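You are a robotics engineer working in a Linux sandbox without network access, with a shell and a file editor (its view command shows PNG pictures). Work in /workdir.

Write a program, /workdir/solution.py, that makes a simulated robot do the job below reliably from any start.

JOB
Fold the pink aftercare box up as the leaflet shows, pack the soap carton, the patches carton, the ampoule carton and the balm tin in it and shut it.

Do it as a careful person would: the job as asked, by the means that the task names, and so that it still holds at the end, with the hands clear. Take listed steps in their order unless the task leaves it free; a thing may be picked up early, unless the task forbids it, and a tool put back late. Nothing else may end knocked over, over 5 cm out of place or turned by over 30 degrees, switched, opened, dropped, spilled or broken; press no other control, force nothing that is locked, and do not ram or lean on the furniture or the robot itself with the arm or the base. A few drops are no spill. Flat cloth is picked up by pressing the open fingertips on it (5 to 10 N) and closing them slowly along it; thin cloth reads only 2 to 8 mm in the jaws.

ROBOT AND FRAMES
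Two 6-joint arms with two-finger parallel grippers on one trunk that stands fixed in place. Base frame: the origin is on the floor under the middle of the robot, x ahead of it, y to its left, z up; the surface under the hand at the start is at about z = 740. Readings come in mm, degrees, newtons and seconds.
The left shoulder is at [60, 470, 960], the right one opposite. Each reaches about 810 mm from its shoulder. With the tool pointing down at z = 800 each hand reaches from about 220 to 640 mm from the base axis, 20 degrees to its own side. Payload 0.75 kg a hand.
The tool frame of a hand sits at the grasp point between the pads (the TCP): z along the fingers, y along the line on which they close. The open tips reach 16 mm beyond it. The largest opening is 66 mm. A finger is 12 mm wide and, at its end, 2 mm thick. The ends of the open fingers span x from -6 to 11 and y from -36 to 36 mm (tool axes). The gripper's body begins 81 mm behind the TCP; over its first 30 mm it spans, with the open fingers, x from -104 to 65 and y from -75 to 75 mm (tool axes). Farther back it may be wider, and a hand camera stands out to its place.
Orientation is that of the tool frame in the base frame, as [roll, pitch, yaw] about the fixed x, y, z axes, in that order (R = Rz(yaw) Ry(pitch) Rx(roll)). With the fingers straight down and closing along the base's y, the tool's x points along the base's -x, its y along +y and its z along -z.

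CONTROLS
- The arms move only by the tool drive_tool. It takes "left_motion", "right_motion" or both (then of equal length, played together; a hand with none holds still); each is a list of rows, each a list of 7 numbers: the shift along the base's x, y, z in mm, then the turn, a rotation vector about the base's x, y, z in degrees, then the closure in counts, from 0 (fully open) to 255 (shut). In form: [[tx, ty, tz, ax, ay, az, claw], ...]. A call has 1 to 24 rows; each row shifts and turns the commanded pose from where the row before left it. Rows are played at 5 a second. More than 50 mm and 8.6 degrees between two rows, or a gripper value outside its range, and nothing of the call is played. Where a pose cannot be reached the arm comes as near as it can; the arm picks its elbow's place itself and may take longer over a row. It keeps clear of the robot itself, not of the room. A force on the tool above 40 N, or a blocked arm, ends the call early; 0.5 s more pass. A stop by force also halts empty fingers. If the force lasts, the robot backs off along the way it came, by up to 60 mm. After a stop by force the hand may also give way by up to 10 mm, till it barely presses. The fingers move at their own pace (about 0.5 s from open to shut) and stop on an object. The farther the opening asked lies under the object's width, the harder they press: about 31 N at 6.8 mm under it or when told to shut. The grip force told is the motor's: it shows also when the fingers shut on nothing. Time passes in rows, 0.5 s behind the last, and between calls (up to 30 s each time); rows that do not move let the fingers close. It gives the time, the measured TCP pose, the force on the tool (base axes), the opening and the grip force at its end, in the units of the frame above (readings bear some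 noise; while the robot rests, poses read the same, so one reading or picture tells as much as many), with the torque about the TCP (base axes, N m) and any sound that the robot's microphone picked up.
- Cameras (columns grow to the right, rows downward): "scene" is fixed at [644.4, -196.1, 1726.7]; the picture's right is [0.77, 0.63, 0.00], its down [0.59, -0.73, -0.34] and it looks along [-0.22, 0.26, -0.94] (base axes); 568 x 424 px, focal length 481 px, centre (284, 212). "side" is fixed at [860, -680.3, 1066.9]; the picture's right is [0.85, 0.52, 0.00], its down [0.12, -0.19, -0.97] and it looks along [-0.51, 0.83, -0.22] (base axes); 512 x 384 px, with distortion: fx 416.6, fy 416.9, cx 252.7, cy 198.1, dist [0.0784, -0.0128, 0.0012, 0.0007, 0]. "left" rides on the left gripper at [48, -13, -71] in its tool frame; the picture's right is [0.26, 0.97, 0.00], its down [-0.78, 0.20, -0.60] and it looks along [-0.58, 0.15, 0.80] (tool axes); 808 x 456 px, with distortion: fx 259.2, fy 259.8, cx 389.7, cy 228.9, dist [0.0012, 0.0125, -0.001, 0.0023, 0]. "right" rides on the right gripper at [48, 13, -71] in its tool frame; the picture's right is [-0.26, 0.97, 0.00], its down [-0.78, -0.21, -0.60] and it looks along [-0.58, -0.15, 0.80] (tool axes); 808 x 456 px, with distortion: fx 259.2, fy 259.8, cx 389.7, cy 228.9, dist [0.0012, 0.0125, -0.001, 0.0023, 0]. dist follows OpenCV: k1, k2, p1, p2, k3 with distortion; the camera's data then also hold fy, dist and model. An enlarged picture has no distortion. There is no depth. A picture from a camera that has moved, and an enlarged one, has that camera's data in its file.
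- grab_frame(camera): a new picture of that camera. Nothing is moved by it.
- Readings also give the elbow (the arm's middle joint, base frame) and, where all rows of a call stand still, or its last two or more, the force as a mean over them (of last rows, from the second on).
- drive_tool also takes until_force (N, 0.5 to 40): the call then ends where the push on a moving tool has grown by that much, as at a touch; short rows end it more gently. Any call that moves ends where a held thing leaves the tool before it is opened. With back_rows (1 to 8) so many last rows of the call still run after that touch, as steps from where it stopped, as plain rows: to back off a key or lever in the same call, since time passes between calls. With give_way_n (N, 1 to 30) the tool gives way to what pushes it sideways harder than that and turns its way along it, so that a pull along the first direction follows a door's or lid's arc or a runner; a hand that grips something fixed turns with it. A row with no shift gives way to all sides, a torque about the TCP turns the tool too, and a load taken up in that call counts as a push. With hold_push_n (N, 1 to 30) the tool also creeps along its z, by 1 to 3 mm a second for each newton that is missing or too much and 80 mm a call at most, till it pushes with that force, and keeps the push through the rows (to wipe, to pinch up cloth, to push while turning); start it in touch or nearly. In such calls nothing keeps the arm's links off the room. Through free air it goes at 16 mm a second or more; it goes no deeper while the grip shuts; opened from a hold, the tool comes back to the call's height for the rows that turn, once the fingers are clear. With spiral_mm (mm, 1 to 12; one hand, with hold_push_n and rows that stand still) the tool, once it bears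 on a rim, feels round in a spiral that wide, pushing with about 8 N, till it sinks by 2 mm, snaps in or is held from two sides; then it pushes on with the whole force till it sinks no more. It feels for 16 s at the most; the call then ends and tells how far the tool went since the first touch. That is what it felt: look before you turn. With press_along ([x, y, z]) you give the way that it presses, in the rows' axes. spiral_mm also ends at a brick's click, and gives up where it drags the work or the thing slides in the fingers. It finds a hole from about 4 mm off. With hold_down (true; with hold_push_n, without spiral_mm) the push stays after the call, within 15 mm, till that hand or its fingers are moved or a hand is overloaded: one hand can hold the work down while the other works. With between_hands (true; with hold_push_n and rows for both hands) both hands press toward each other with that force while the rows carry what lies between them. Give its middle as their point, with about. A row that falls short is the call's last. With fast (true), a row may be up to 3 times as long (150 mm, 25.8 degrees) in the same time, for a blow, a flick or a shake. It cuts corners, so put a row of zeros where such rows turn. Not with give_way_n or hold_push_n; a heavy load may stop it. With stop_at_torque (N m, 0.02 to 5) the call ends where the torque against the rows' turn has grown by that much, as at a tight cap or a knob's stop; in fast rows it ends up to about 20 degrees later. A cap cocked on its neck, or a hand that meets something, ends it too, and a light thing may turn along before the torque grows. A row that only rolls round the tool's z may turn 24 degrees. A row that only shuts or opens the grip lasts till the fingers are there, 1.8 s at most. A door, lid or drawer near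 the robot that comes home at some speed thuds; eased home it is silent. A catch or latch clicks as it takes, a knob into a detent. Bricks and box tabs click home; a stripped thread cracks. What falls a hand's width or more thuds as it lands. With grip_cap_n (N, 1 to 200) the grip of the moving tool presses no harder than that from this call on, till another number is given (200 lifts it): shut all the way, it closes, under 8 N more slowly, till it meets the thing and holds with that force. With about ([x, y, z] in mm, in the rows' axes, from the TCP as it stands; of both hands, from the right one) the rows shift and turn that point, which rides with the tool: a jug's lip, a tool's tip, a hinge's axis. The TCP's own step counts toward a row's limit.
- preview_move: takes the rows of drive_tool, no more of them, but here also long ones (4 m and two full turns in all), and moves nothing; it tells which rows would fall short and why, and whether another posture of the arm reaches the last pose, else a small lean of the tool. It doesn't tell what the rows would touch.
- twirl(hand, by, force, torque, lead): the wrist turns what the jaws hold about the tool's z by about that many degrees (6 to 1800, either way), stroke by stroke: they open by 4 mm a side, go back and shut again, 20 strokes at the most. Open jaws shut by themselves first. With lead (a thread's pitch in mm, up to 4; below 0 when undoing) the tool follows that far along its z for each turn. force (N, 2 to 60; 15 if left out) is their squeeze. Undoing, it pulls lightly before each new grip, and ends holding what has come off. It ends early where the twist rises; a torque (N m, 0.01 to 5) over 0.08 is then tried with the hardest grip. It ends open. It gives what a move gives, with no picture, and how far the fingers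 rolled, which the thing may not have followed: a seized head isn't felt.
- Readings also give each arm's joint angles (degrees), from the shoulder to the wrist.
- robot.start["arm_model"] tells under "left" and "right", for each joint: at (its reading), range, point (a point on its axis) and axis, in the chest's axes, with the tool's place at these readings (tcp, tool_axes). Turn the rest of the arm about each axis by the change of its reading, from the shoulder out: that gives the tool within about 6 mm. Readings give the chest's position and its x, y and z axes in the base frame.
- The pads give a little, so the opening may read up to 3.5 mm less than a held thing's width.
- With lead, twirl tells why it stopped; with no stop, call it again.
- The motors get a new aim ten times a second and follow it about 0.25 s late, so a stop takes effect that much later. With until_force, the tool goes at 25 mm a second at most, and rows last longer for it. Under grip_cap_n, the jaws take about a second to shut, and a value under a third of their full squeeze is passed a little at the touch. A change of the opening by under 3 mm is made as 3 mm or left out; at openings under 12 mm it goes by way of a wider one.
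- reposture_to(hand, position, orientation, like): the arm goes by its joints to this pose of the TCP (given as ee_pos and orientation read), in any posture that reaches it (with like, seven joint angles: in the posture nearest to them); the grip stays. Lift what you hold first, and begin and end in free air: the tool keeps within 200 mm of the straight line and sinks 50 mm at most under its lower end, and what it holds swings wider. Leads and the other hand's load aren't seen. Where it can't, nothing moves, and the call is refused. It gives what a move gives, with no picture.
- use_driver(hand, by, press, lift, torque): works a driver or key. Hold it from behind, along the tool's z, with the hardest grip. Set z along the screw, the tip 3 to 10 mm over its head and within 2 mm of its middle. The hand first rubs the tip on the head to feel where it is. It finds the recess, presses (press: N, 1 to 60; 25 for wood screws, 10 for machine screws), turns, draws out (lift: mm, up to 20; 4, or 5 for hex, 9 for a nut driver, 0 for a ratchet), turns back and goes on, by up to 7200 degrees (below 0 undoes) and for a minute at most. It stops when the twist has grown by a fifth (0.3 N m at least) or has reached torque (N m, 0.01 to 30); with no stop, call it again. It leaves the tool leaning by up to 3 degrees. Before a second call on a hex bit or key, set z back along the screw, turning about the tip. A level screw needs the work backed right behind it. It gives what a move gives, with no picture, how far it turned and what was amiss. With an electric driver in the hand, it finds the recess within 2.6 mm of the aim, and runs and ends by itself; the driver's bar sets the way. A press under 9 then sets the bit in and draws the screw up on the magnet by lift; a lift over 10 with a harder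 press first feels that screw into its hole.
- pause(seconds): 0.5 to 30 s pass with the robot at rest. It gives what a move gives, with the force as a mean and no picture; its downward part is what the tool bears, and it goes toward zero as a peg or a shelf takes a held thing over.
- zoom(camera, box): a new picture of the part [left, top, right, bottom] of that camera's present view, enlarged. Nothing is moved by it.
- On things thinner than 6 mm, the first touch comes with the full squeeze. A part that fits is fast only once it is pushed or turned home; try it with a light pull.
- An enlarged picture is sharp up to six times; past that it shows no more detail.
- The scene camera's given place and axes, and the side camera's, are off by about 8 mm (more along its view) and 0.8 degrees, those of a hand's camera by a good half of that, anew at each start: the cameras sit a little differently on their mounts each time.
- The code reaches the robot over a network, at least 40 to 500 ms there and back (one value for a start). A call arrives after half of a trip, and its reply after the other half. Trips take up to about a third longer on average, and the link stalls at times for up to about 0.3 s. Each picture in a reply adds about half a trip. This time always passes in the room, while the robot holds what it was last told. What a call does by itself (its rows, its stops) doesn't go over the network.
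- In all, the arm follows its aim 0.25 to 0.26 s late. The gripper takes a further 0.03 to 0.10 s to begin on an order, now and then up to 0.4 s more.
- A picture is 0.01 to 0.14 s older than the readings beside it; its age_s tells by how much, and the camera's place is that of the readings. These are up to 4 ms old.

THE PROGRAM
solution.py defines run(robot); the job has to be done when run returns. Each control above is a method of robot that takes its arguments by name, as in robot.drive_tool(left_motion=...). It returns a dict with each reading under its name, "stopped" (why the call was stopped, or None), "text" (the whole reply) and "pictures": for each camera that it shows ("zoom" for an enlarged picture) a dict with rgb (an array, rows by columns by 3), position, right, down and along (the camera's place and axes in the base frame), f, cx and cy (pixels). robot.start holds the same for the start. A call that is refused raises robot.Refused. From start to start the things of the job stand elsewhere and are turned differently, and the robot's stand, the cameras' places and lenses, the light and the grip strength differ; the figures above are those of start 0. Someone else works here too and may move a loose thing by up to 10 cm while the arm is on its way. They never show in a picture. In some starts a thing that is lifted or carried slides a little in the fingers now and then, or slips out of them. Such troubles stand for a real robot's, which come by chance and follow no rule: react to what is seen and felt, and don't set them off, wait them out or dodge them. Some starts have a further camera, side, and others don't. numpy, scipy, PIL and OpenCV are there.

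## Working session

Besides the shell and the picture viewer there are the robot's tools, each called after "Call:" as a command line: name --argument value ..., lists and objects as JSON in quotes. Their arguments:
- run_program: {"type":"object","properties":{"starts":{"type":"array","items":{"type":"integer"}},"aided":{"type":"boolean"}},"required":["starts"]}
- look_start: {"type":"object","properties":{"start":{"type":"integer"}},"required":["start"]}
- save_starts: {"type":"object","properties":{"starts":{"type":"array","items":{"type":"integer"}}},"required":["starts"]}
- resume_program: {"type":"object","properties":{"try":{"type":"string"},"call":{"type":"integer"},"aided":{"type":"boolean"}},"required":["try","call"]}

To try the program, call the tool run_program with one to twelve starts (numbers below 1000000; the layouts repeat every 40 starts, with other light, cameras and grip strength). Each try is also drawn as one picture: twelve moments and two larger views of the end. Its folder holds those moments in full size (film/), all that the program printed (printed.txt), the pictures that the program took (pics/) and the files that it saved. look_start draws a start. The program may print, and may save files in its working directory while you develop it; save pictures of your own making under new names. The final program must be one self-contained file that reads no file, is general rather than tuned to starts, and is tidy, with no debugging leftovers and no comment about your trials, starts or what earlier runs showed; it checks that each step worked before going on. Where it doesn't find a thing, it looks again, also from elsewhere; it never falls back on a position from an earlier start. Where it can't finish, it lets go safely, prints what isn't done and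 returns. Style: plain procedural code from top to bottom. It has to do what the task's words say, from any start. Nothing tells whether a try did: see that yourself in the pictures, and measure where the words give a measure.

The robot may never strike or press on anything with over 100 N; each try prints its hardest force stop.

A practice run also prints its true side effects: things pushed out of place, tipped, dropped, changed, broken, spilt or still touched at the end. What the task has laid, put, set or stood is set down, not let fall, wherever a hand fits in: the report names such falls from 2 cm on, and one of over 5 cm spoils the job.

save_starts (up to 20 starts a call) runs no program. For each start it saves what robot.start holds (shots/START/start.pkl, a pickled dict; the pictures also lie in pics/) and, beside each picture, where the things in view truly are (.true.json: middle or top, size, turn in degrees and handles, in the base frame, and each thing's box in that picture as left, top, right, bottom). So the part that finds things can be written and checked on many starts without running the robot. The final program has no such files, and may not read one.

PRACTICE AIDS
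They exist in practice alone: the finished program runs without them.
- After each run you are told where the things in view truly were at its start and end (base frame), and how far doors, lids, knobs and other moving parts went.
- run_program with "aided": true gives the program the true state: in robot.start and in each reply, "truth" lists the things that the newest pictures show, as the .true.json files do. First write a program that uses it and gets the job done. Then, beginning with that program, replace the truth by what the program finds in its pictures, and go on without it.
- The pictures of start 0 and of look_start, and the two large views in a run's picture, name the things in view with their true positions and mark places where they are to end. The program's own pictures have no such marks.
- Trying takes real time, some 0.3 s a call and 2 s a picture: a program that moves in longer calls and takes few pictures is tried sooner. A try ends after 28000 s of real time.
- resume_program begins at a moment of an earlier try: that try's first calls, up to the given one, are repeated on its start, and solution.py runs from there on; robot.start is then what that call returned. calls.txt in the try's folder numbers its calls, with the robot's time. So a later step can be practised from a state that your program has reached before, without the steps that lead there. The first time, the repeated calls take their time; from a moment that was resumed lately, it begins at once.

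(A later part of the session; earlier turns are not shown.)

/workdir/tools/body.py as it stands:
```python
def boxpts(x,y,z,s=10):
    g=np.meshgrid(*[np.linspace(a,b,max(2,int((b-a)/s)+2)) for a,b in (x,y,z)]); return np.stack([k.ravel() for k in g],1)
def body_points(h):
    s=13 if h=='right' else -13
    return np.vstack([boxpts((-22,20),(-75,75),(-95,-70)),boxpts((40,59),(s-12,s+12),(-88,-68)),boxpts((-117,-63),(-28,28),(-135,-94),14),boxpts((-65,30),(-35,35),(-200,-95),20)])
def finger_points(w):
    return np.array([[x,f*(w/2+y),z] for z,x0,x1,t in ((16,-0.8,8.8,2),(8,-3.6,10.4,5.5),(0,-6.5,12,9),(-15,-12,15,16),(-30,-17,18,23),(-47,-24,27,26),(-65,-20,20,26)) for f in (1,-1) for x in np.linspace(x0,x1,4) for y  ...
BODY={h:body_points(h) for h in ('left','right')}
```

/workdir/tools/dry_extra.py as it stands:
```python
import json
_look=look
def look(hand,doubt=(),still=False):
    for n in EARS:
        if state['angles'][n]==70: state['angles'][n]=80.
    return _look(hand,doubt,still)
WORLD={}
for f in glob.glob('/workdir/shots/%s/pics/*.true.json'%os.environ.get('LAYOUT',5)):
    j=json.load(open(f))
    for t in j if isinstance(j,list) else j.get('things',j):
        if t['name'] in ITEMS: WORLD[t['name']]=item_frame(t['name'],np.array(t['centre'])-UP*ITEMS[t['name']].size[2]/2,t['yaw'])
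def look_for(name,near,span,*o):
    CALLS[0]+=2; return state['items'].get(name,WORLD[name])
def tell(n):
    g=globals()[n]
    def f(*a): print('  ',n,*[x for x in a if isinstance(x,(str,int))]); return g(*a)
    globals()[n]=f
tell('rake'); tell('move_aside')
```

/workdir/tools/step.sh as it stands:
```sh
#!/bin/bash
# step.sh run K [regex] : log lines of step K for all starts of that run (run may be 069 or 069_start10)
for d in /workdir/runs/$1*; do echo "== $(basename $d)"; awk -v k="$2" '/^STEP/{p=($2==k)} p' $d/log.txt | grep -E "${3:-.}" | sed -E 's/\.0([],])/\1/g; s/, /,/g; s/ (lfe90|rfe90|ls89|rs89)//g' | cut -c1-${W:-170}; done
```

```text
truly, at the start (base frame, mm): pink aftercare box middle [321.0, 135.0, 741.0], turned -56.0 degrees; soap carton middle [476.0, -71.0, 758.0], turned -56.0 degrees; pink aftercare box inside top [322.0, 136.0, 743.0], turned -56.0 degrees; patches carton middle [623.0, -93.0, 757.0], turned -56.0 degrees; ampoule carton middle [567.0, -10.0, 757.0], turned -56.0 degrees; balm tin middle [531.0, -154.0, 757.0], turned -56.0 degrees; pink aftercare box right front ear middle [307.0, -9.0, 741.0], turned to -0.0 degrees (shut 90.0, open 0.0); pink aftercare box left side middle [258.0, 228.0, 741.0], turned to -0.0 degrees (shut 90.0, open 0.0); pink aftercare box right side middle [383.0, 42.0, 741.0], turned to -0.0 degrees (shut 90.0, open 0.0); pink aftercare box back wall middle [397.0, 187.0, 741.0], turned to -0.0 degrees (shut 90.0, open 0.0); pink aftercare box left back ear middle [334.0, 279.0, 741.0], turned to 0.0 degrees (shut 90.0, open 0.0); pink aftercare box front wall middle [244.0, 83.0, 741.0], turned to -0.0 degrees (shut 90.0, open 0.0); pink aftercare box left front ear middle [181.0, 176.0, 741.0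], turned to -0.0 degrees (shut 90.0, open 0.0); pink aftercare box wall top middle [220.0, 67.0, 741.0], turned to -0.0 degrees (shut 90.0, open 0.0); aftercare board middle [549.0, -82.0, 744.0], turned -56.0 degrees; pink aftercare box lid middle [469.0, 236.0, 741.0], turned to -0.0 degrees (shut 90.0, open 0.0)
truly, at the end (base frame, mm): pink aftercare box middle [353.0, 51.0, 741.0], turned -43.0 degrees; soap carton middle [347.0, 98.0, 753.0], turned -44.0 degrees; pink aftercare box inside top [354.0, 52.0, 743.0], turned -43.0 degrees; patches carton middle [400.0, 47.0, 752.0], turned -44.0 degrees; ampoule carton middle [367.0, 13.0, 752.0], turned -43.0 degrees; balm tin middle [315.0, 57.0, 752.0], turned -44.0 degrees; pink aftercare box left back ear middle [354.0, 137.0, 767.0], turned to 89.5 degrees (shut 90.0, open 0.0); pink aftercare box left lid wing middle [296.0, 111.0, 770.0], turned to 89.1 degrees (shut 90.0, open 0.0); pink aftercare box left side middle [290.0, 110.0, 767.0], turned to 89.8 degrees (shut 90.0, open 0.0); pink aftercare box back wall middle [399.0, 100.0, 767.0], turned to 87.7 degrees (shut 90.0, open 0.0); pink aftercare box lid middle [358.0, 56.0, 789.0], turned to 95.3 degrees (shut 90.0, open 0.0); pink aftercare box left front ear middle [268.0, 44.0, 767.0], turned to 89.6 degrees (shut 90.0, open 0.0); pink aftercare box right back ear middle [439.0, 57.0, 767.0], turned to 89.5 degrees (shut 90.0, open 0.0); pink aftercare box wall top middle [309.0, 5.0, 793.0], turned to 89.5 degrees (shut 90.0, open 0.0); pink aftercare box right front ear middle [351.0, -34.0, 767.0], turned to 89.6 degrees (shut 90.0, open 0.0); pink aftercare box lid flap middle [315.0, 10.0, 765.0], turned to 82.9 degrees (shut 90.0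, open 0.0)
truly, parts that move: pink aftercare box right front ear turns from 90 (shut) to 0 (open) degrees: -0 at the start, -11.7 to 137.2 on the way, 89.6 at the end; pink aftercare box left side turns from 90 (shut) to 0 (open) degrees: -0 at the start, -0 to 138.2 on the way, 89.8 at the end; pink aftercare box right side turns from 90 (shut) to 0 (open) degrees: -0 at the start, -0 to 140.2 on the way, 89.8 at the end; pink aftercare box back wall turns from 90 (shut) to 0 (open) degrees: -0 at the start, -3.1 to 90.5 on the way, 87.7 at the end; pink aftercare box left back ear turns from 90 (shut) to 0 (open) degrees: 0 at the start, -7.4 to 145 on the way, 89.5 at the end; pink aftercare box front wall turns from 90 (shut) to 0 (open) degrees: -0 at the start, -0.5 to 91.3 on the way, 89.5 at the end; pink aftercare box left front ear turns from 90 (shut) to 0 (open) degrees: -0 at the start, -7.5 to 131.4 on the way, 89.6 at the end; pink aftercare box wall top turns from 90 (shut) to 0 (open) degrees: -0 at the start, -1.4 to 89.5 on the way, 89.5 at the end

start 112: the program ran to its end; ended at 1891 s after 853 calls; force stops 0; side effects: none; picture: runs/097_start112/film.png
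truly, at the start (base frame, mm): pink aftercare box middle [302.0, 120.0, 741.0], turned -35.0 degrees; soap carton middle [458.0, -67.0, 758.0], turned -51.0 degrees; pink aftercare box inside top [303.0, 122.0, 743.0], turned -35.0 degrees; patches carton middle [606.0, -76.0, 757.0], turned -51.0 degrees; ampoule carton middle [544.0, 2.0, 757.0], turned -51.0 degrees; balm tin middle [520.0, -144.0, 757.0], turned -51.0 degrees; pink aftercare box back wall middle [355.0, 196.0, 741.0], turned to -0.0 degrees (shut 90.0, open 0.0); pink aftercare box right side middle [395.0, 57.0, 741.0], turned to -0.0 degrees (shut 90.0, open 0.0); pink aftercare box front wall middle [250.0, 44.0, 741.0], turned to -0.0 degrees (shut 90.0, open 0.0); pink aftercare box right back ear middle [447.0, 132.0, 741.0], turned to 0.0 degrees (shut 90.0, open 0.0); pink aftercare box left side middle [210.0, 184.0, 741.0], turned to -0.0 degrees (shut 90.0, open 0.0); pink aftercare box left back ear middle [262.0, 259.0, 741.0], turned to 0.0 degrees (shut 90.0, open 0.0); pink aftercare box wall top middle [234.0, 21.0, 741.0], turned to -0.0 degrees (shut 90.0, open 0.0); pink aftercare box right front ear middle [342.0, -19.0, 741.0], turned to -0.0 degrees (shut 90.0, open 0.0); pink aftercare box lid middle [404.0, 268.0, 741.0], turned to -0.0 degrees (shut 90.0, open 0.0); pink aftercare box left front ear middle [158.0, 108.0, 741.0], turned to -0.0 degrees (shut 90.0, open 0.0)
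truly, at the end (base frame, mm): pink aftercare box middle [333.0, 50.0, 741.0], turned -42.0 degrees; soap carton middle [329.0, 94.0, 753.0], turned -42.0 degrees; pink aftercare box inside top [334.0, 52.0, 743.0], turned -42.0 degrees; patches carton middle [380.0, 46.0, 752.0], turned -42.0 degrees; ampoule carton middle [348.0, 10.0, 752.0], turned -41.0 degrees; balm tin middle [291.0, 57.0, 752.0], turned -33.0 degrees; pink aftercare box left back ear middle [332.0, 136.0, 767.0], turned to 89.4 degrees (shut 90.0, open 0.0); pink aftercare box left lid wing middle [275.0, 108.0, 773.0], turned to 91.5 degrees (shut 90.0, open 0.0); pink aftercare box left side middle [269.0, 108.0, 767.0], turned to 89.6 degrees (shut 90.0, open 0.0); pink aftercare box back wall middle [378.0, 101.0, 767.0], turned to 87.6 degrees (shut 90.0, open 0.0); pink aftercare box lid middle [338.0, 56.0, 792.0], turned to 93.0 degrees (shut 90.0, open 0.0); pink aftercare box right back ear middle [419.0, 59.0, 767.0], turned to 89.4 degrees (shut 90.0, open 0.0); pink aftercare box right front ear middle [334.0, -35.0, 767.0], turned to 89.6 degrees (shut 90.0, open 0.0); pink aftercare box left front ear middle [248.0, 41.0, 767.0], turned to 89.6 degrees (shut 90.0, open 0.0); pink aftercare box wall top middle [291.0, 3.0, 792.0], turned to 91.6 degrees (shut 90.0, open 0.0); pink aftercare box lid flap middle [296.0, 9.0, 770.0], turned to 86.7 degrees (shut 90.0, open 0.0)
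truly, parts that move: pink aftercare box back wall turns from 90 (shut) to 0 (open) degrees: -0 at the start, -2.9 to 90.5 on the way, 87.6 at the end; pink aftercare box right side turns from 90 (shut) to 0 (open) degrees: -0 at the start, -0 to 141.9 on the way, 89.6 at the end; pink aftercare box front wall turns from 90 (shut) to 0 (open) degrees: -0 at the start, -0.1 to 90.5 on the way, 89.4 at the end; pink aftercare box right back ear turns from 90 (shut) to 0 (open) degrees: 0 at the start, -15.7 to 144.4 on the way, 89.4 at the end; pink aftercare box left side turns from 90 (shut) to 0 (open) degrees: -0 at the start, -0 to 141.4 on the way, 89.6 at the end; pink aftercare box left back ear turns from 90 (shut) to 0 (open) degrees: 0 at the start, -14.1 to 145.5 on the way, 89.4 at the end; pink aftercare box wall top turns from 90 (shut) to 0 (open) degrees: -0 at the start, -0.1 to 92.8 on the way, 91.6 at the end; pink aftercare box right front ear turns from 90 (shut) to 0 (open) degrees: -0 at the start, -15.8 to 135.1 on the way, 89.6 at the end

start 113: the program ran to its end; ended at 316 s after 140 calls; force stops 0; side effects: none; picture: runs/097_start113/film.png
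truly, at the start (base frame, mm): pink aftercare box middle [294.0, 146.0, 741.0], turned -65.0 degrees; soap carton middle [485.0, -70.0, 758.0], turned -45.0 degrees; pink aftercare box inside top [295.0, 147.0, 743.0], turned -65.0 degrees; patches carton middle [633.0, -64.0, 757.0], turned -45.0 degrees; ampoule carton middle [563.0, 8.0, 757.0], turned -45.0 degrees; balm tin middle [555.0, -141.0, 757.0], turned -45.0 degrees; pink aftercare box lid middle [456.0, 222.0, 741.0], turned to -0.0 degrees (shut 90.0, open 0.0); pink aftercare box left lid wing middle [416.0, 315.0, 741.0], turned to 0.0 degrees (shut 90.0, open 0.0); pink aftercare box back wall middle [377.0, 186.0, 741.0], turned to -0.0 degrees (shut 90.0, open 0.0); pink aftercare box left back ear middle [329.0, 287.0, 741.0], turned to 0.0 degrees (shut 90.0, open 0.0); pink aftercare box lid flap middle [531.0, 258.0, 741.0], turned to 0.0 degrees (shut 90.0, open 0.0); aftercare board middle [559.0, -67.0, 744.0], turned -45.0 degrees; pink aftercare box right front ear middle [258.0, 6.0, 741.0], turned to -0.0 degrees (shut 90.0, open 0.0); pink aftercare box right lid wing middle [502.0, 132.0, 741.0], turned to 0.0 degrees (shut 90.0, open 0.0); pink aftercare box right side middle [341.0, 45.0, 741.0], turned to -0.0 degrees (shut 90.0, open 0.0); pink aftercare box right back ear middle [424.0, 84.0, 741.0], turned to 0.0 degrees (shut 90.0, open 0.0)
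truly, at the end (base frame, mm): pink aftercare box middle [295.0, 146.0, 742.0], turned -65.0 degrees; soap carton middle [485.0, -70.0, 758.0], turned -45.0 degrees; pink aftercare box inside top [297.0, 147.0, 743.0], turned -65.0 degrees; patches carton middle [633.0, -64.0, 757.0], turned -45.0 degrees; ampoule carton middle [563.0, 8.0, 757.0], turned -45.0 degrees; balm tin middle [555.0, -141.0, 757.0], turned -45.0 degrees; pink aftercare box left back ear middle [332.0, 286.0, 742.0], turned to 0.0 degrees (shut 90.0, open 0.0); pink aftercare box left side middle [248.0, 248.0, 742.0], turned to 0.0 degrees (shut 90.0, open 0.0); pink aftercare box left lid wing middle [419.0, 314.0, 742.0], turned to 0.0 degrees (shut 90.0, open 0.0); pink aftercare box back wall middle [379.0, 184.0, 742.0], turned to -0.0 degrees (shut 90.0, open 0.0); pink aftercare box lid middle [458.0, 220.0, 742.0], turned to 0.0 degrees (shut 90.0, open 0.0); pink aftercare box left front ear middle [164.0, 209.0, 742.0], turned to 0.0 degrees (shut 90.0, open 0.0); pink aftercare box front wall middle [211.0, 108.0, 742.0], turned to 0.0 degrees (shut 90.0, open 0.0); pink aftercare box lid flap middle [533.0, 255.0, 742.0], turned to 0.0 degrees (shut 90.0, open 0.0); pink aftercare box right back ear middle [425.0, 82.0, 742.0], turned to 0.0 degrees (shut 90.0, open 0.0); pink aftercare box right lid wing middle [503.0, 130.0, 742.0], turned to 0.0 degrees (shut 90.0, open 0.0)
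truly, parts that move: pink aftercare box lid turns from 90 (shut) to 0 (open) degrees: -0 at the start, -0 to -0 on the way, 0 at the end; pink aftercare box left lid wing turns from 90 (shut) to 0 (open) degrees: 0 at the start, 0 to 0 on the way, 0 at the end; pink aftercare box back wall turns from 90 (shut) to 0 (open) degrees: -0 at the start, -0 to -0 on the way, -0 at the end; pink aftercare box left back ear turns from 90 (shut) to 0 (open) degrees: 0 at the start, 0 to 0 on the way, 0 at the end; pink aftercare box lid flap turns from 90 (shut) to 0 (open) degrees: 0 at the start, 0 to 0 on the way, 0 at the end; pink aftercare box right front ear turns from 90 (shut) to 0 (open) degrees: -0 at the start, -0 to -0 on the way, 0 at the end; pink aftercare box right lid wing turns from 90 (shut) to 0 (open) degrees: 0 at the start, 0 to 0 on the way, 0 at the end; pink aftercare box right side turns from 90 (shut) to 0 (open) degrees: -0 at the start, -0 to -0 on the way, 0 at the end
Could not fold the left side up: the right hand cannot reach a pose
Could not fold the left side up: the right hand cannot reach a pose
Could not fold the left side up: the right hand cannot reach a pose
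Could not fold the left side up: the right hand cannot reach a pose
Could not fold the left side up: the right hand cannot reach a pose
Could not fold the left side up: the right hand cannot reach a pose

start 114: the program ran to its end; ended at 1967 s after 884 calls; force stops 1, the hardest at 42 N; side effects: none; picture: runs/097_start114/film.png
truly, at the start (base frame, mm): pink aftercare box middle [301.0, 154.0, 741.0], turned -35.0 degrees; soap carton middle [433.0, -81.0, 758.0], turned -53.0 degrees; pink aftercare box inside top [302.0, 155.0, 743.0], turned -35.0 degrees; patches carton middle [581.0, -96.0, 757.0], turned -53.0 degrees; ampoule carton middle [522.0, -16.0, 757.0], turned -53.0 degrees; balm tin middle [493.0, -162.0, 757.0], turned -53.0 degrees; aftercare board middle [507.0, -89.0, 744.0], turned -53.0 degrees; pink aftercare box back wall middle [353.0, 230.0, 741.0], turned to -0.0 degrees (shut 90.0, open 0.0); pink aftercare box right side middle [394.0, 90.0, 741.0], turned to -0.0 degrees (shut 90.0, open 0.0); pink aftercare box front wall middle [249.0, 78.0, 741.0], turned to -0.0 degrees (shut 90.0, open 0.0); pink aftercare box right back ear middle [445.0, 166.0, 741.0], turned to 0.0 degrees (shut 90.0, open 0.0); pink aftercare box wall top middle [233.0, 54.0, 741.0], turned to -0.0 degrees (shut 90.0, open 0.0); pink aftercare box left side middle [209.0, 217.0, 741.0], turned to -0.0 degrees (shut 90.0, open 0.0); pink aftercare box right front ear middle [341.0, 14.0, 741.0], turned to -0.0 degrees (shut 90.0, open 0.0); pink aftercare box inner wall middle [216.0, 31.0, 741.0], turned to -0.0 degrees (shut 90.0, open 0.0); pink aftercare box left back ear middle [261.0, 293.0, 741.0], turned to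 0.0 degrees (shut 90.0, open 0.0)
truly, at the end (base frame, mm): pink aftercare box middle [339.0, 54.0, 741.0], turned -41.0 degrees; soap carton middle [334.0, 101.0, 753.0], turned -42.0 degrees; pink aftercare box inside top [340.0, 56.0, 743.0], turned -41.0 degrees; patches carton middle [385.0, 51.0, 752.0], turned -41.0 degrees; ampoule carton middle [354.0, 14.0, 752.0], turned -41.0 degrees; balm tin middle [300.0, 59.0, 752.0], turned -40.0 degrees; pink aftercare box left back ear middle [337.0, 140.0, 767.0], turned to 89.4 degrees (shut 90.0, open 0.0); pink aftercare box left lid wing middle [281.0, 112.0, 773.0], turned to 90.5 degrees (shut 90.0, open 0.0); pink aftercare box left side middle [274.0, 112.0, 767.0], turned to 89.7 degrees (shut 90.0, open 0.0); pink aftercare box back wall middle [384.0, 105.0, 767.0], turned to 87.6 degrees (shut 90.0, open 0.0); pink aftercare box lid middle [344.0, 60.0, 792.0], turned to 93.2 degrees (shut 90.0, open 0.0); pink aftercare box right back ear middle [425.0, 64.0, 767.0], turned to 89.4 degrees (shut 90.0, open 0.0); pink aftercare box left front ear middle [254.0, 45.0, 767.0], turned to 89.6 degrees (shut 90.0, open 0.0); pink aftercare box right front ear middle [340.0, -31.0, 767.0], turned to 89.6 degrees (shut 90.0, open 0.0); pink aftercare box wall top middle [297.0, 7.0, 792.0], turned to 93.5 degrees (shut 90.0, open 0.0); pink aftercare box lid flap middle [302.0, 13.0, 770.0], turned to 85.2 degrees (shut 90.0, open 0.0)
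truly, parts that move: pink aftercare box back wall turns from 90 (shut) to 0 (open) degrees: -0 at the start, -1.9 to 90.5 on the way, 87.6 at the end; pink aftercare box right side turns from 90 (shut) to 0 (open) degrees: -0 at the start, -0 to 143.3 on the way, 89.7 at the end; pink aftercare box front wall turns from 90 (shut) to 0 (open) degrees: -0 at the start, -0.1 to 92.7 on the way, 89.5 at the end; pink aftercare box right back ear turns from 90 (shut) to 0 (open) degrees: 0 at the start, -19.7 to 146.2 on the way, 89.4 at the end; pink aftercare box wall top turns from 90 (shut) to 0 (open) degrees: -0 at the start, -0.1 to 93.6 on the way, 93.5 at the end; pink aftercare box left side turns from 90 (shut) to 0 (open) degrees: -0 at the start, -0 to 136.8 on the way, 89.7 at the end; pink aftercare box right front ear turns from 90 (shut) to 0 (open) degrees: -0 at the start, -19.8 to 139.7 on the way, 89.6 at the end; pink aftercare box inner wall turns from 90 (shut) to 0 (open) degrees: -0 at the start, -0 to 121.1 on the way, 86.9 at the end
Could not crease the wings: stopped in row 3 (left hand): the force on the tool passed its limit at 42 N (the readings are from after the stop); the commanded pose is now the measured one
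```

```bash
cd /workdir
head -30 runs/097_start113/log.txt | cut -c1-150; head -60 runs/097_start113/trace.txt | tail -22 | cut -c1-190; cat tools/dry.py
```

```text
STEP 0 find the blank call 2 t 3
  offsets [0.1,-0.2,0.3,0.1,-1.1,2.5,0.9,0.2,-0.1,-1.9,-1.5,-2]
STEP 1 fold the left side up call 37 t 72
 look 40 slide_blank l   141/0.98/1.0 [296,145,-64] err [2,-1,1] nudge 0.1 
PRINT 43 Could not fold the left side up: the right hand cannot reach a pose
 look 54 find_box l   210/0.99/0.9 [294,147,-65] err [0,-0,0] nudge 0.1 
 look 58 slide_blank l   139/0.98/1.0 [296,146,-65] err [2,-1,0] nudge 0.1 
PRINT 61 Could not fold the left side up: the right hand cannot reach a pose
 look 72 find_box l   211/1.00/0.8 [295,148,-65] err [-0,-0,0] nudge 0.1 
 look 76 slide_blank l   144/0.98/1.0 [296,147,-65] err [1,-1,0] nudge 0.1 
PRINT 79 Could not fold the left side up: the right hand cannot reach a pose
 look 90 find_box l   211/1.00/0.8 [294,148,-65] err [-1,1,0] nudge 0.1 
 look 94 slide_blank l   142/0.98/1.0 [296,146,-65] err [1,-1,0] nudge 0.1 
PRINT 97 Could not fold the left side up: the right hand cannot reach a pose
 look 108 find_box l   205/0.97/0.8 [295,147,-65] err [-0,1,-0] nudge 0.1 
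 look 112 slide_blank l   144/0.98/0.9 [296,145,-65] err [1,-1,0] nudge 0.1 
PRINT 115 Could not fold the left side up: the right hand cannot reach a pose
 look 126 find_box l   210/0.99/0.8 [294,147,-65] err [-1,1,-0] nudge 0.1 
 look 130 slide_blank l   145/0.99/1.0 [297,145,-65] err [2,-1,0] nudge 0.1 
PRINT 133 Could not fold the left side up: the right hand cannot reach a pose
GAVE UP
52 travel  l [-47.7,34.7,239.4] off [-0.1,0.2,-1] F [-6,-2,-1] w 65.9/66 g 0.1
53 look  l [-47.4,34.8,239.7] off [0.1,0.3,-0.7] F [-6,-1,-3] w 65.9/66 g 0.1 r [396.1,-158.5,243.3] off [-0,-1.6,-0.7] F [0,-2,-2] w 65.9/66 g 0.1
55 travel  l [-106.8,85.8,242.3] off [-0.1,0.2,-1.7] F [1,-1,1] w 65.9/66 g 0.1
56 travel  l [-32.3,199.8,128.3] off [-2.3,-0.2,-4.2] F [-4,-4,1] w 65.9/66 g 0.0
57 look  l [-32.1,200.3,127.6] off [-2.1,0.3,-4.9] F [-6,-5,0] w 65.9/66 g 0.2 r [399.5,-155.7,243.3] off [-0,-1.6,-0.7] F [0,-2,-3] w 65.9/66 g 0.2
59 travel  r [51.9,23.3,96.1] off [-3.1,-1.7,1.7] F [8,-10,2] w 0.0/0 g 22.5
60 slide_blank  l [-32.9,199.6,12.9] off [-2.8,-0.3,-1.6] F [1,0,2] w 0.0/0 g 24.8 r [52.7,20.7,13.7] off [-2.3,-4.2,-2.6] F [-2,3,2] w 0.0/0 g 22.7
61 slide_blank  l [-33.2,199.9,2.3] off [-3.1,-0.1,-0.2] F [-2,-0,16] w 0.0/0 g 25.4 r [52.4,20.9,5.4] off [-2.6,-4.1,1.1] F [0,-0,14] w 0.0/0 g 22.5
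62 ease_off  l [-33.1,199.6,2.4] off [0.1,-0.3,0.1] F [-2,-2,1] w 0.0/0 g 24.9 r [53.1,20.4,5.8] off [0.6,-0.4,0.4] F [0,-0,-2] w 0.0/0 g 22.2
63 withdraw  r [66.6,4.2,57.7] off [0.8,-0.9,0.7] F [-7,8,-2] w 20.2/20 g 0.0
64 rise  r [67.9,5.6,154.5] off [2.1,0.4,4.4] F [1,-1,-3] w 20.2/20 g 0.1
65 travel  r [397.3,-154.5,244.2] off [-0.6,0.7,0.2] F [-1,5,1] w 65.9/66 g 0.1
66 withdraw  l [-33.5,200.8,58] off [-0.6,1,0.6] F [1,-0,-4] w 20.3/20 g 0.0
67 rise  l [-34.6,199.9,149.7] off [-1.8,0.1,-0.3] F [-1,0,-3] w 20.3/20 g 0.1
68 travel  l [-111.3,83.8,243.1] off [-3,-1,-0.9] F [5,4,0] w 65.9/66 g 0.1
69 travel  r [397.1,-155.7,244] off [-0.7,-0.4,-0.1] F [-2,6,1] w 65.9/66 g 0.1
70 travel  l [-49.6,34.3,240] off [-2.1,0,-0.4] F [-5,-2,-2] w 65.9/66 g 0.1
71 look  l [-48.6,34.4,239.8] off [-1.1,0.1,-0.6] F [-6,-1,-2] w 65.9/66 g 0.0 r [397.1,-155.7,244] off [-0.7,-0.4,-0.1] F [-1,7,2] w 65.9/66 g 0.0
73 travel  l [-107.7,83.5,240.6] off [-1.3,-1.4,-3.4] F [1,0,2] w 65.9/66 g 0.0
74 travel  l [-31.8,197.8,130.4] off [-1.8,-2.3,-2.1] F [-5,-5,-0] w 65.9/66 g 0.1
75 look  l [-31,198.5,130.7] off [-1,-1.5,-1.8] F [-5,-6,0] w 65.9/66 g 0.1 r [399.4,-154.7,244] off [-0.7,-0.4,-0.1] F [-2,5,0] w 65.9/66 g 0.1
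77 travel  r [52.9,24.6,94.3] off [-1.9,-0.4,-0.1] F [8,-10,1] w 0.0/0 g 25.3
# dry run of the program: reach, wrist pitch, clearances. usage: dry.py [x y yaw] [noise]
import sys,glob,os,pickle,numpy as np
from scipy.spatial.distance import cdist
os.chdir('/tmp')
for f_ in sorted(glob.glob('/workdir/prog/[a-z]_*.py')): exec(open(f_).read())
exec(open('/workdir/tools/body.py').read())
A_=[float(a) for a in sys.argv[1:]]; START=A_[:3] or (338,89,-21); NOISE=A_[3] if len(A_)>3 else 0; rng=np.random.default_rng(int(A_[4]) if len(A_)>4 else 0)
cur={}; worst={}; LIM=dict(pitch=12,elbow=26,table=12,plat=15,lim=8,hands=22,body=8,fly=10); where=['']
def box_points():
    fr=panel_frames(state['angles']); return np.vstack([placed(fr,EDGE_PANEL,EDGE_PLACE),placed(fr,FACE_PANEL,FACE_PLACE)])@state['box'][0].T+state['box'][1]
def check(h,q,w,flying):
    p,R,J,P=chain(arms[h]['model'],q); b=BODY[h]@R.T+p; f=finger_points(w)@R.T+p; arm=np.linspace(P[2],P[4],12); a=np.vstack([b,f]); cur[h]=(a,arm); rg=arms[h]['model']['range']
    m={'pitch':abs(np.degrees(q[4])),'elbow':np.degrees(q[2]),'table':b[:,2].min()-740,'plat':np.hypot(np.maximum(a[:,0]-190,0),np.maximum(a[:,2]-833,0)).min(),'lim':np.degrees(np.minimum(q-rg[:,0],rg[:,1]-q).min())}; jl=np.minimum(q-rg[:,0],rg[:,1]-q).argmin()
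    if 'box' in state:
        B=box_points()[::2]; m['body']=cdist(b[::2],B).min()
        if flying: m['fly']=cdist(f,B).min()
    o=cur.get('left' if h=='right' else 'right')
    if o: m['hands']=min(cdist(a[::2],o[0][::2]).min(),cdist(a,o[1]).min()-30,cdist(arm,o[0]).min()-30,cdist(arm,o[1]).min()-60)
    for k,v in m.items():
        if v<LIM[k]: key=(where[0],h[0],k+str(jl)*(k=='lim')); worst[key]=min(worst.get(key,1e9),round(v))
_cf=commands_for
def commands_for(hand,path,speed,rows=None):
    names=[]; f=sys._getframe(1)
    while f and f.f_code.co_name!='<module>': names.append(f.f_code.co_name); f=f.f_back
    where[0]='<'.join([n for n in names if n[0]!='<' and n not in('go','attempt')][:3]); q=arms[hand]['q']; w=arms[hand]['aim'].width
    out=_cf(hand,path,speed,rows); M=arms[hand]['model']
    for p,R,c in out[::-1][::2][::-1]:
        q=solve_joints(M,p,R,q)[0]; check(hand,q,max(66*(1-c/255),path[-1].width if path[-1].squeeze else 0),'travel' in names)
    return out
FRICTION*=0; CALLS=[0]
if os.environ.get("CMD"): LIM.update(hands=32,plat=20,body=-1,table=-99,fly=-1,lim=3)
else: SAG*=0; YIELD*=0
class Fake:
    start=pickle.load(open('/workdir/shots/5/start.pkl','rb')); Refused=KeyError
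    def drive_tool(s,**k): CALLS[0]+=1; return {**s.start,'stopped':None,'text':''}
    reposture_to=pause=drive_tool
def read_joints(hand): return arms[hand]['q'] if 'q' in arms[hand] else posture(hand,Pose(*arms[hand]['sent'],0,0,0))[0]
_reading=reading
def reading(hand,name): return arms[hand].get('aim',Pose(0,0,66,0,0)).width if name=='gripper_width' else 10 if name=='grip_force' else _reading(hand,name)
PIC=dict(rgb=np.full((456,808,3),200,np.uint8),f=259.2,fy=259.8,cx=389.7,cy=228.9,dist=[0,0,0,0,0]); Fake.grab_frame=lambda s,camera:{'pictures':{camera:PIC}}
def fit_mount(hand): return True
def find_steps(image,valid,pixels,normals,reach): return np.zeros(len(pixels)),np.full(len(pixels),.5)
def true_joints(hand): return arms[hand]['q']
LOOKS=os.environ.get('LOOKS')
def look(hand,doubt=(),still=False):
    CALLS[0]+=2; doubt={k:1 for g in doubt for k in g}
    if 'seen' not in state: state.update(seen=1,box=flat_frame(*START))
    if LOOKS and state['calibrated']:
        v=hand_view(hand); o=cur.get('left' if hand=='right' else 'right')
        if o:
            px,ins=to_pixels(v,(o[0]-v['t'])@v['R']); m=np.zeros(v['open'].shape,np.uint8)
            for p,d in zip(px[ins],np.linalg.norm(o[0]-v['t'],axis=1)[ins]): cv2.circle(m,(int(p[0]),int(p[1])),int(259*9/d)+1,1,-1)
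            hide(v,m)
        A=state['angles']; fit=fit_box(v,state['box'],A,{n:2.0 if abs(A[n])>3 else 0.7 for n in A}|dict.fromkeys(doubt or {},6.0),(3.,1.)); f=sys._getframe(1)
        while f.f_code.co_name in('approach','<genexpr>','<lambda>','look'): f=f.f_back
        sp=np.sqrt(np.diag(fit['covariance'])) if fit['found'] else np.zeros(6)
        print('   look',f.f_code.co_name,hand[0],fit['found'],sp.round(1).tolist(),' '.join(f"{n}:{fit['spread'][n]:.1f}" for n in doubt or {}))
    return True
if os.path.exists('/workdir/tools/dry_extra.py'): exec(open('/workdir/tools/dry_extra.py').read())
start_up(Fake())
for name,step in STEPS:
    try: step()
    except Trouble as e: print('TROUBLE',name,where[0],e); break
    if worst: print(name,CALLS[0],' | '.join(f'{k[0]} {k[1]} {k[2]}={v}' for k,v in worst.items()))
    worst.clear()
print('calls',CALLS[0])
```

```bash
cd /workdir && python tools/tuck.py 097; tools/step.sh 097_start106 15; grep offsets runs/097*/log.txt
```

```text
105 rear 73(4) 66(0) 65(-0) 65(-1) 63(-2) slide -8 bw=91(90) lid=58(58) fl=55(54) | r y -1 0 0 1 2 3 3 2 2 -1 -1 z -2 -1 2 1 0 1 -1 -1 
106 rear 69(0) 59(-2) 54(-6) 57(-4) 60(-0) slide 6 bw=90(90) lid=52(50) fl=51(51) | r y -0 -1 1 1 2 -1 2 0 -1 1 1 1 z 1 6 -6 5 0 -1 3 6 4 
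106 rear 67(-2) 57(-1) 54(-5) 54(-4) 57(-2) slide 1 bw=88(84) lid=62(66) fl=62(35) | r y 1 3 2 2 2 1 0 1 2 2 3 3 z 2 5 1 -0 1 5 3 7 7 
106 rear 68(-1) 57(-3) 54(-6) 54(-5) 56(-4) slide 1 bw=90(84) lid=60(66) fl=36(36) | r y 2 -0 3 3 4 3 2 2 3 2 3 3 z 2 3 2 1 1 5 3 7 7 
106 rear 68(-1) 56(-2) 52(-6) 51(-7) 55(-3) slide -1 bw=90(84) lid=58(65) fl=36(36) | r y 1 -2 2 2 3 2 2 1 1 3 2 2 z 3 5 -3 2 -0 2 6 4 3 
106 rear 68(-1) 58(-3) 54(-6) 49(-11) 56(-4) slide -31 bw=94(84) lid=54(65) fl=36(36) | r y -0 -1 3 5 6 7 3 3 3 3 2 4 z 1 -0 4 2 1 1 6 3 12 
106 rear 66(-3) 70(12) 69(12) 69(11) 78(20) slide 5 bw=89(84) lid=89(67) fl=85(8) | r y -2 1 0 0 -2 -2 z 2 3 3 
106 rear 66(-2) 56(-2) 53(-5) 51(-7) 51(-7) slide -9 bw=85(84) lid=67(68) fl=79(80) | r y 1 4 3 4 4 4 3 4 4 -0 -0 z 2 4 2 0 0 2 -0 -0 
107 rear 75(6) 68(-2) 67(-3) 66(-4) 64(-6) slide -13 bw=91(90) lid=56(56) fl=51(51) | r y -3 -4 -1 -0 -1 1 3 3 3 2 -3 -2 z -1 -4 2 3 3 4 2 -2 -2 
108 rear 77(8) 68(-2) 68(-2) 66(-4) 64(-5) slide -11 bw=91(90) lid=57(57) fl=51(51) | r y -1 -2 0 2 5 0 3 2 2 3 3 -0 z 1 6 -5 4 3 2 2 2 -1 
109 rear 67(-2) 60(-1) 58(-3) 56(-4) 55(-6) slide -9 bw=90(90) lid=59(58) fl=50(51) | r y -1 -2 -1 1 2 3 2 2 2 -1 -1 z -1 1 2 2 2 2 -1 -1 
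110 rear 77(9) 77(-1) 77(-1) 75(-2) 75(-2) slide -9 bw=90(90) lid=57(57) fl=51(51) | r y -1 -2 0 1 4 3 3 3 3 -0 -0 z -1 3 1 1 2 2 -2 -2 
111 rear 76(7) 70(-2) 71(-2) 72(-1) 72(-1) slide -5 bw=91(90) lid=58(58) fl=50(51) | r y -0 -1 -0 -1 -1 -0 -3 -2 -1 -2 -0 -0 z 1 3 4 -2 -1 0 -0 -2 -2 
112 rear 72(4) 67(-1) 66(-2) 65(-3) 64(-4) slide -8 bw=90(90) lid=59(58) fl=51(52) | r y -2 -3 -1 -0 1 2 2 2 2 -2 -2 z -0 2 3 3 3 1 -2 -2 
114 rear 77(8) 76(-1) 76(-1) 76(-0) 76(-0) slide -5 bw=91(90) lid=59(60) fl=51(51) | r y -1 -1 0 -0 2 1 1 1 1 -1 -1 z -2 5 1 -0 0 -0 -3 -3 
t93 rear 74(5) 66(-0) 66(0) 66(0) 63(-2) slide -7 bw=92(90) lid=58(60) fl=51(52) | r y 1 1 1 1 2 0 3 3 2 2 1 1 z 0 6 -4 4 3 -0 0 -1 -1 
t95 rear 67(-1) 62(-0) 60(-3) 60(-3) 61(-1) slide -7 bw=91(90) lid=59(59) fl=46(46) | r y -2 -4 -2 -0 2 -1 -0 0 0 -1 -1 z -1 4 0 0 0 -0 -1 -1 
== 097_start106
STEP 15 shut the lid call 824 t 1879
 look 830 hold_front r   85/0.99/1.4 [317,27,-46] err [-9,1,0] nudge 0.1 
 look 841 shut_lid r  direct 241/0.83/0.7 [348,53,-43] err [-9,1,0] nudge 0.2 fl=68(51)
 look 845 shut_lid l   178/0.98/0.9 [347,49,-43] err [-10,-3,0] nudge 0.8 bw=39(37) lid=-2(-1) fl=52(51)
   ~ swing_lid_over 854 wt80 fw90 iw100 bw90 lid51 rfe91 rbe90 lbe90 fl51 [359,54,-43,0]
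 look 858 swing_lid_over r   167/0.95/0.7 [351,55,-43] err [-8,1,-0] nudge 0.2 bw=90(90) lid=52(50) fl=51(51)
   swing_lid_over 858 ->  
   ~ tuck_flap 882 wt79 fl15 bw90 iw100 fw90 lid88 lbe90 rbe90 [364,58,-42,0]
   tuck_flap 884 ->  
 look 888 shut_lid l   108/0.98/2.4 [346,46,-44] err [-18,-12,-2] nudge 0.1 bw=51(51) lid=53(53) fl=31(35)
 look 892 shut_lid r   226/0.95/0.8 [355,59,-42] err [-9,1,-0] nudge 0.2 fl=35(35)
 look 896 shut_lid l   103/0.97/2.3 [355,55,-43] err [-9,-3,-1] nudge 0.9 bw=51(51) lid=54(53) fl=61(35)
   ~ swing_lid_over 905 wt79 fw90 iw100 bw86 lid64 fl35 rbe89 lbe89 [366,62,-43,0]
 look 909 swing_lid_over r   117/0.97/0.7 [357,62,-43] err [-9,-0,0] nudge 0.1 bw=88(84) lid=62(66) fl=62(35)
   swing_lid_over 909 ->  
   ~ tuck_flap 922 wt79 fl18 bw90 iw100 fw90 lid88 rbe90 lbe90 [366,63,-42,0]
   tuck_flap 924 ->  
 look 928 shut_lid l   83/0.98/2.5 [349,48,-43] err [-17,-15,-1] nudge 0.2 bw=50(51) lid=55(53) fl=45(36)
 look 932 shut_lid r   222/0.91/0.8 [357,63,-42] err [-9,0,0] nudge 0.1 fl=36(36)
 look 936 shut_lid l   104/0.98/2.3 [357,58,-43] err [-9,-5,-1] nudge 0.9 bw=49(51) lid=56(53) fl=45(36)
   ~ swing_lid_over 945 wt79 fw90 iw100 bw86 lid65 fl36 rbe89 lbe89 [368,65,-42,0]
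 look 949 swing_lid_over r   141/0.97/0.7 [359,66,-42] err [-9,1,0] nudge 0.1 bw=90(84) lid=60(66) fl=36(36)
   swing_lid_over 949 ->  
   ~ tuck_flap 962 wt79 fl18 bw90 iw100 fw90 lid87 rbe90 lbe90 [368,66,-41,0]
   tuck_flap 964 ->  
 look 968 shut_lid l   105/0.98/2.4 [353,51,-43] err [-15,-15,-2] nudge 0.2 bw=50(51) lid=55(53) fl=61(36)
PRINT 968 Could not shut the lid: the lid does not stay shut
 look 975 find_box l   242/0.92/1.3 [344,59,-42] err [-24,-7,-1] nudge 0.4 bw=52(51) lid=53(53) fl=30(36)
 look 980 shut_lid r   241/0.91/0.8 [359,67,-41] err [-9,1,-0] nudge 0.2 fl=39(36)
 look 984 shut_lid l   103/0.97/2.3 [360,62,-42] err [-8,-4,-1] nudge 1.0 bw=50(51) lid=55(53) fl=49(36)
   ~ swing_lid_over 993 wt79 fw90 iw100 bw86 lid65 fl36 rbe89 lbe89 [371,70,-42,0]
 look 997 swing_lid_over r   147/0.95/0.7 [362,71,-42] err [-9,1,0] nudge 0.2 bw=90(84) lid=58(65) fl=36(36)
   swing_lid_over 997 ->  
   ~ tuck_flap 1012 wt79 bw89 fl18 iw100 fw90 lid88 lbe90 rbe90 [370,71,-42,0]
   tuck_flap 1014 ->  
 look 1018 shut_lid l   103/0.98/2.5 [354,58,-43] err [-16,-12,-1] nudge 0.1 bw=52(51) lid=54(54) fl=29(36)
 look 1022 shut_lid r   214/0.89/0.7 [361,71,-42] err [-9,1,0] nudge 0.2 fl=38(36)
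 look 1026 shut_lid l   104/0.98/2.3 [361,67,-42] err [-9,-3,-0] nudge 0.9 bw=50(51) lid=55(54) fl=37(36)
   ~ swing_lid_over 1035 wt79 fw90 iw100 bw86 lid65 fl36 rbe89 lbe89 [371,72,-42,0]
 look 1039 swing_lid_over r   142/0.98/0.7 [362,73,-42] err [-9,-0,0] nudge 0.1 bw=94(84) lid=54(65) fl=36(36)
   swing_lid_over 1039 ->  
   ~ tuck_flap 1053 lid88 bw90 wt79 fl-14 iw100 fw90 lbe90 rbe90 rw89 [352,49,-42,0]
   tuck_flap 1055 ->  
 look 1059 shut_lid l FAILED wide 39/0.27/3.7 [362,73,-42] err [10,24,0] nudge 0.0 bw=95(51) lid=94(54) fl=85(8)
PRINT 1059 Could not shut the lid: the box is not to be seen from near
 look 1066 find_box l  wide 216/0.93/1.4 [319,48,-42] err [-33,-1,-0] nudge 1.5 bw=51(51) lid=52(54) fl=16(8)
 look 1072 hold_front r   55/1.00/2.0 [342,48,-41] err [-10,-1,1] nudge 0.0 fl=16(8)
 look 1075 hold_front r   64/0.97/1.4 [343,50,-41] err [-9,1,1] nudge 0.1 fl=16(8)
 look 1086 shut_lid r  direct 214/0.87/0.7 [348,56,-42] err [-8,1,1] nudge 0.2 iw=95(101) fl=13(8)
 look 1090 shut_lid l   125/0.97/1.8 [346,54,-43] err [-10,-1,0] nudge 0.8 bw=51(50) lid=52(53) fl=4(8)
   ~ swing_lid_over 1099 wt78 fw90 iw101 bw86 lid65 rbe89 lbe89 fl8 [359,58,-43,0]
 look 1103 swing_lid_over r  direct 120/0.80/0.8 [350,59,-43] err [-9,1,0] nudge 0.2 bw=89(84) lid=89(67) fl=85(8)
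   swing_lid_over 1103 ->  
   ~ tuck_flap 1110 wt78 iw101 fw90 bw75 lid57 lbe88 fl135 rbe88 [373,57,-43,0]
   tuck_flap 1112 ->  
 look 1116 shut_lid l   111/0.97/2.5 [353,41,-44] err [-17,-13,-1] nudge 0.1 bw=52(52) lid=55(54) fl=80(80)
 look 1120 shut_lid r   245/0.94/0.7 [361,54,-42] err [-9,0,1] nudge 0.0 iw=95(101) fl=78(80)
 look 1124 shut_lid l   104/0.97/2.4 [361,50,-43] err [-9,-4,-0] nudge 0.8 bw=51(52) lid=56(54) fl=79(80)
   ~ swing_lid_over 1133 wt78 fw90 iw101 bw87 lid64 fl80 rbe89 lbe89 [372,57,-43,0]
 look 1137 swing_lid_over r   113/0.98/0.7 [363,57,-43] err [-9,-0,0] nudge 0.1 bw=85(84) lid=67(68) fl=79(80)
   swing_lid_over 1137 ->  
   ~ tuck_flap 1149 wt78 bw90 iw101 fl87 fw90 lid93 lbe90 rbe90 [366,51,-43,0]
   tuck_flap 1151 ->  
 look 1155 shut_lid l  direct 63/0.88/2.2 [348,41,-44] err [-17,-10,-1] nudge 0.0 bw=86(88) lid=95(93) fl=85(87)
 look 1158 shut_lid l   92/0.98/2.2 [348,41,-44] err [-17,-10,-1] nudge 0.0 bw=84(88) lid=95(93) fl=85(87)
 look 1162 settle_front r   143/0.98/0.8 [356,54,-43] err [-9,3,-0] nudge 0.6 iw=95(101)
   land_on_ridge 1165 right -61 -> -60 
   ~ settle_front 1168 wt93 fl85 iw87 fw90 lid93 lw88 ls90 rw89 [366,51,-43,0]
 look 1173 shut_lid l   90/0.94/2.0 [348,41,-44] err [-17,-10,-1] nudge 0.1 wt=79(92) bw=81(88) lid=98(93) fl=85(87)
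END call 1174 t 2638
   ~ end 1175 lbe89 lw88 ls90 bw88 lid93 rbe89 wt92 fl87 [365,51,-43,0]
runs/097_start105/log.txt:  offsets [-0.2,-0.2,0.1,2,-2.1,0.9,1.1,0.8,-0.6,-4.5,-0.8,2.2]
runs/097_start106/log.txt:  offsets [0.2,-0.2,0.1,3.8,2.6,2.9,-0.6,-0.4,0.4,2,2.2,0.2]
runs/097_start107/log.txt:  offsets [0.1,-0.1,0.3,-1.7,0.9,-1.2,0.9,0.5,-0.4,-2.1,0.9,2.4]
runs/097_start108/log.txt:  offsets [0.1,0.1,-0.2,1.1,-0.9,0.8,0.8,0.4,-0,-3.6,0.9,-0.6]
runs/097_start109/log.txt:  offsets [-0.2,-0,0.1,1.8,0.6,0.1,0,0.2,-0.1,1,-1.3,-0.3]
runs/097_start110/log.txt:  offsets [-0.3,0,0.3,-3.7,-0.4,-0.5,1.5,0.6,-0.6,-3.9,-0.7,-2.6]
runs/097_start111/log.txt:  offsets [-0.3,0,0.4,-2.6,2.9,0.2,2.1,0.6,-0.6,-3.2,0.5,-3.8]
runs/097_start112/log.txt:  offsets [0.1,0,0.2,-1.2,-2.5,-1.3,0.4,0.4,-0.2,-1,-2,0.9]
runs/097_start113/log.txt:  offsets [0.1,-0.2,0.3,0.1,-1.1,2.5,0.9,0.2,-0.1,-1.9,-1.5,-2]
runs/097_start114/log.txt:  offsets [0.2,0,0.1,-2.3,-1.6,3,0.4,0.3,-0.3,-2.5,1.3,1.7]
runs/097_start93/log.txt:  offsets [0.1,-0.1,0.3,-0.1,-2,-2.5,-0.7,0.1,-0.2,1.1,-0.5,-1.1]
runs/097_start95/log.txt:  offsets [0,0.2,-0.2,1.8,1.1,-1.8,0.8,0.1,-0.1,-2.3,1.5,-1.2]
```

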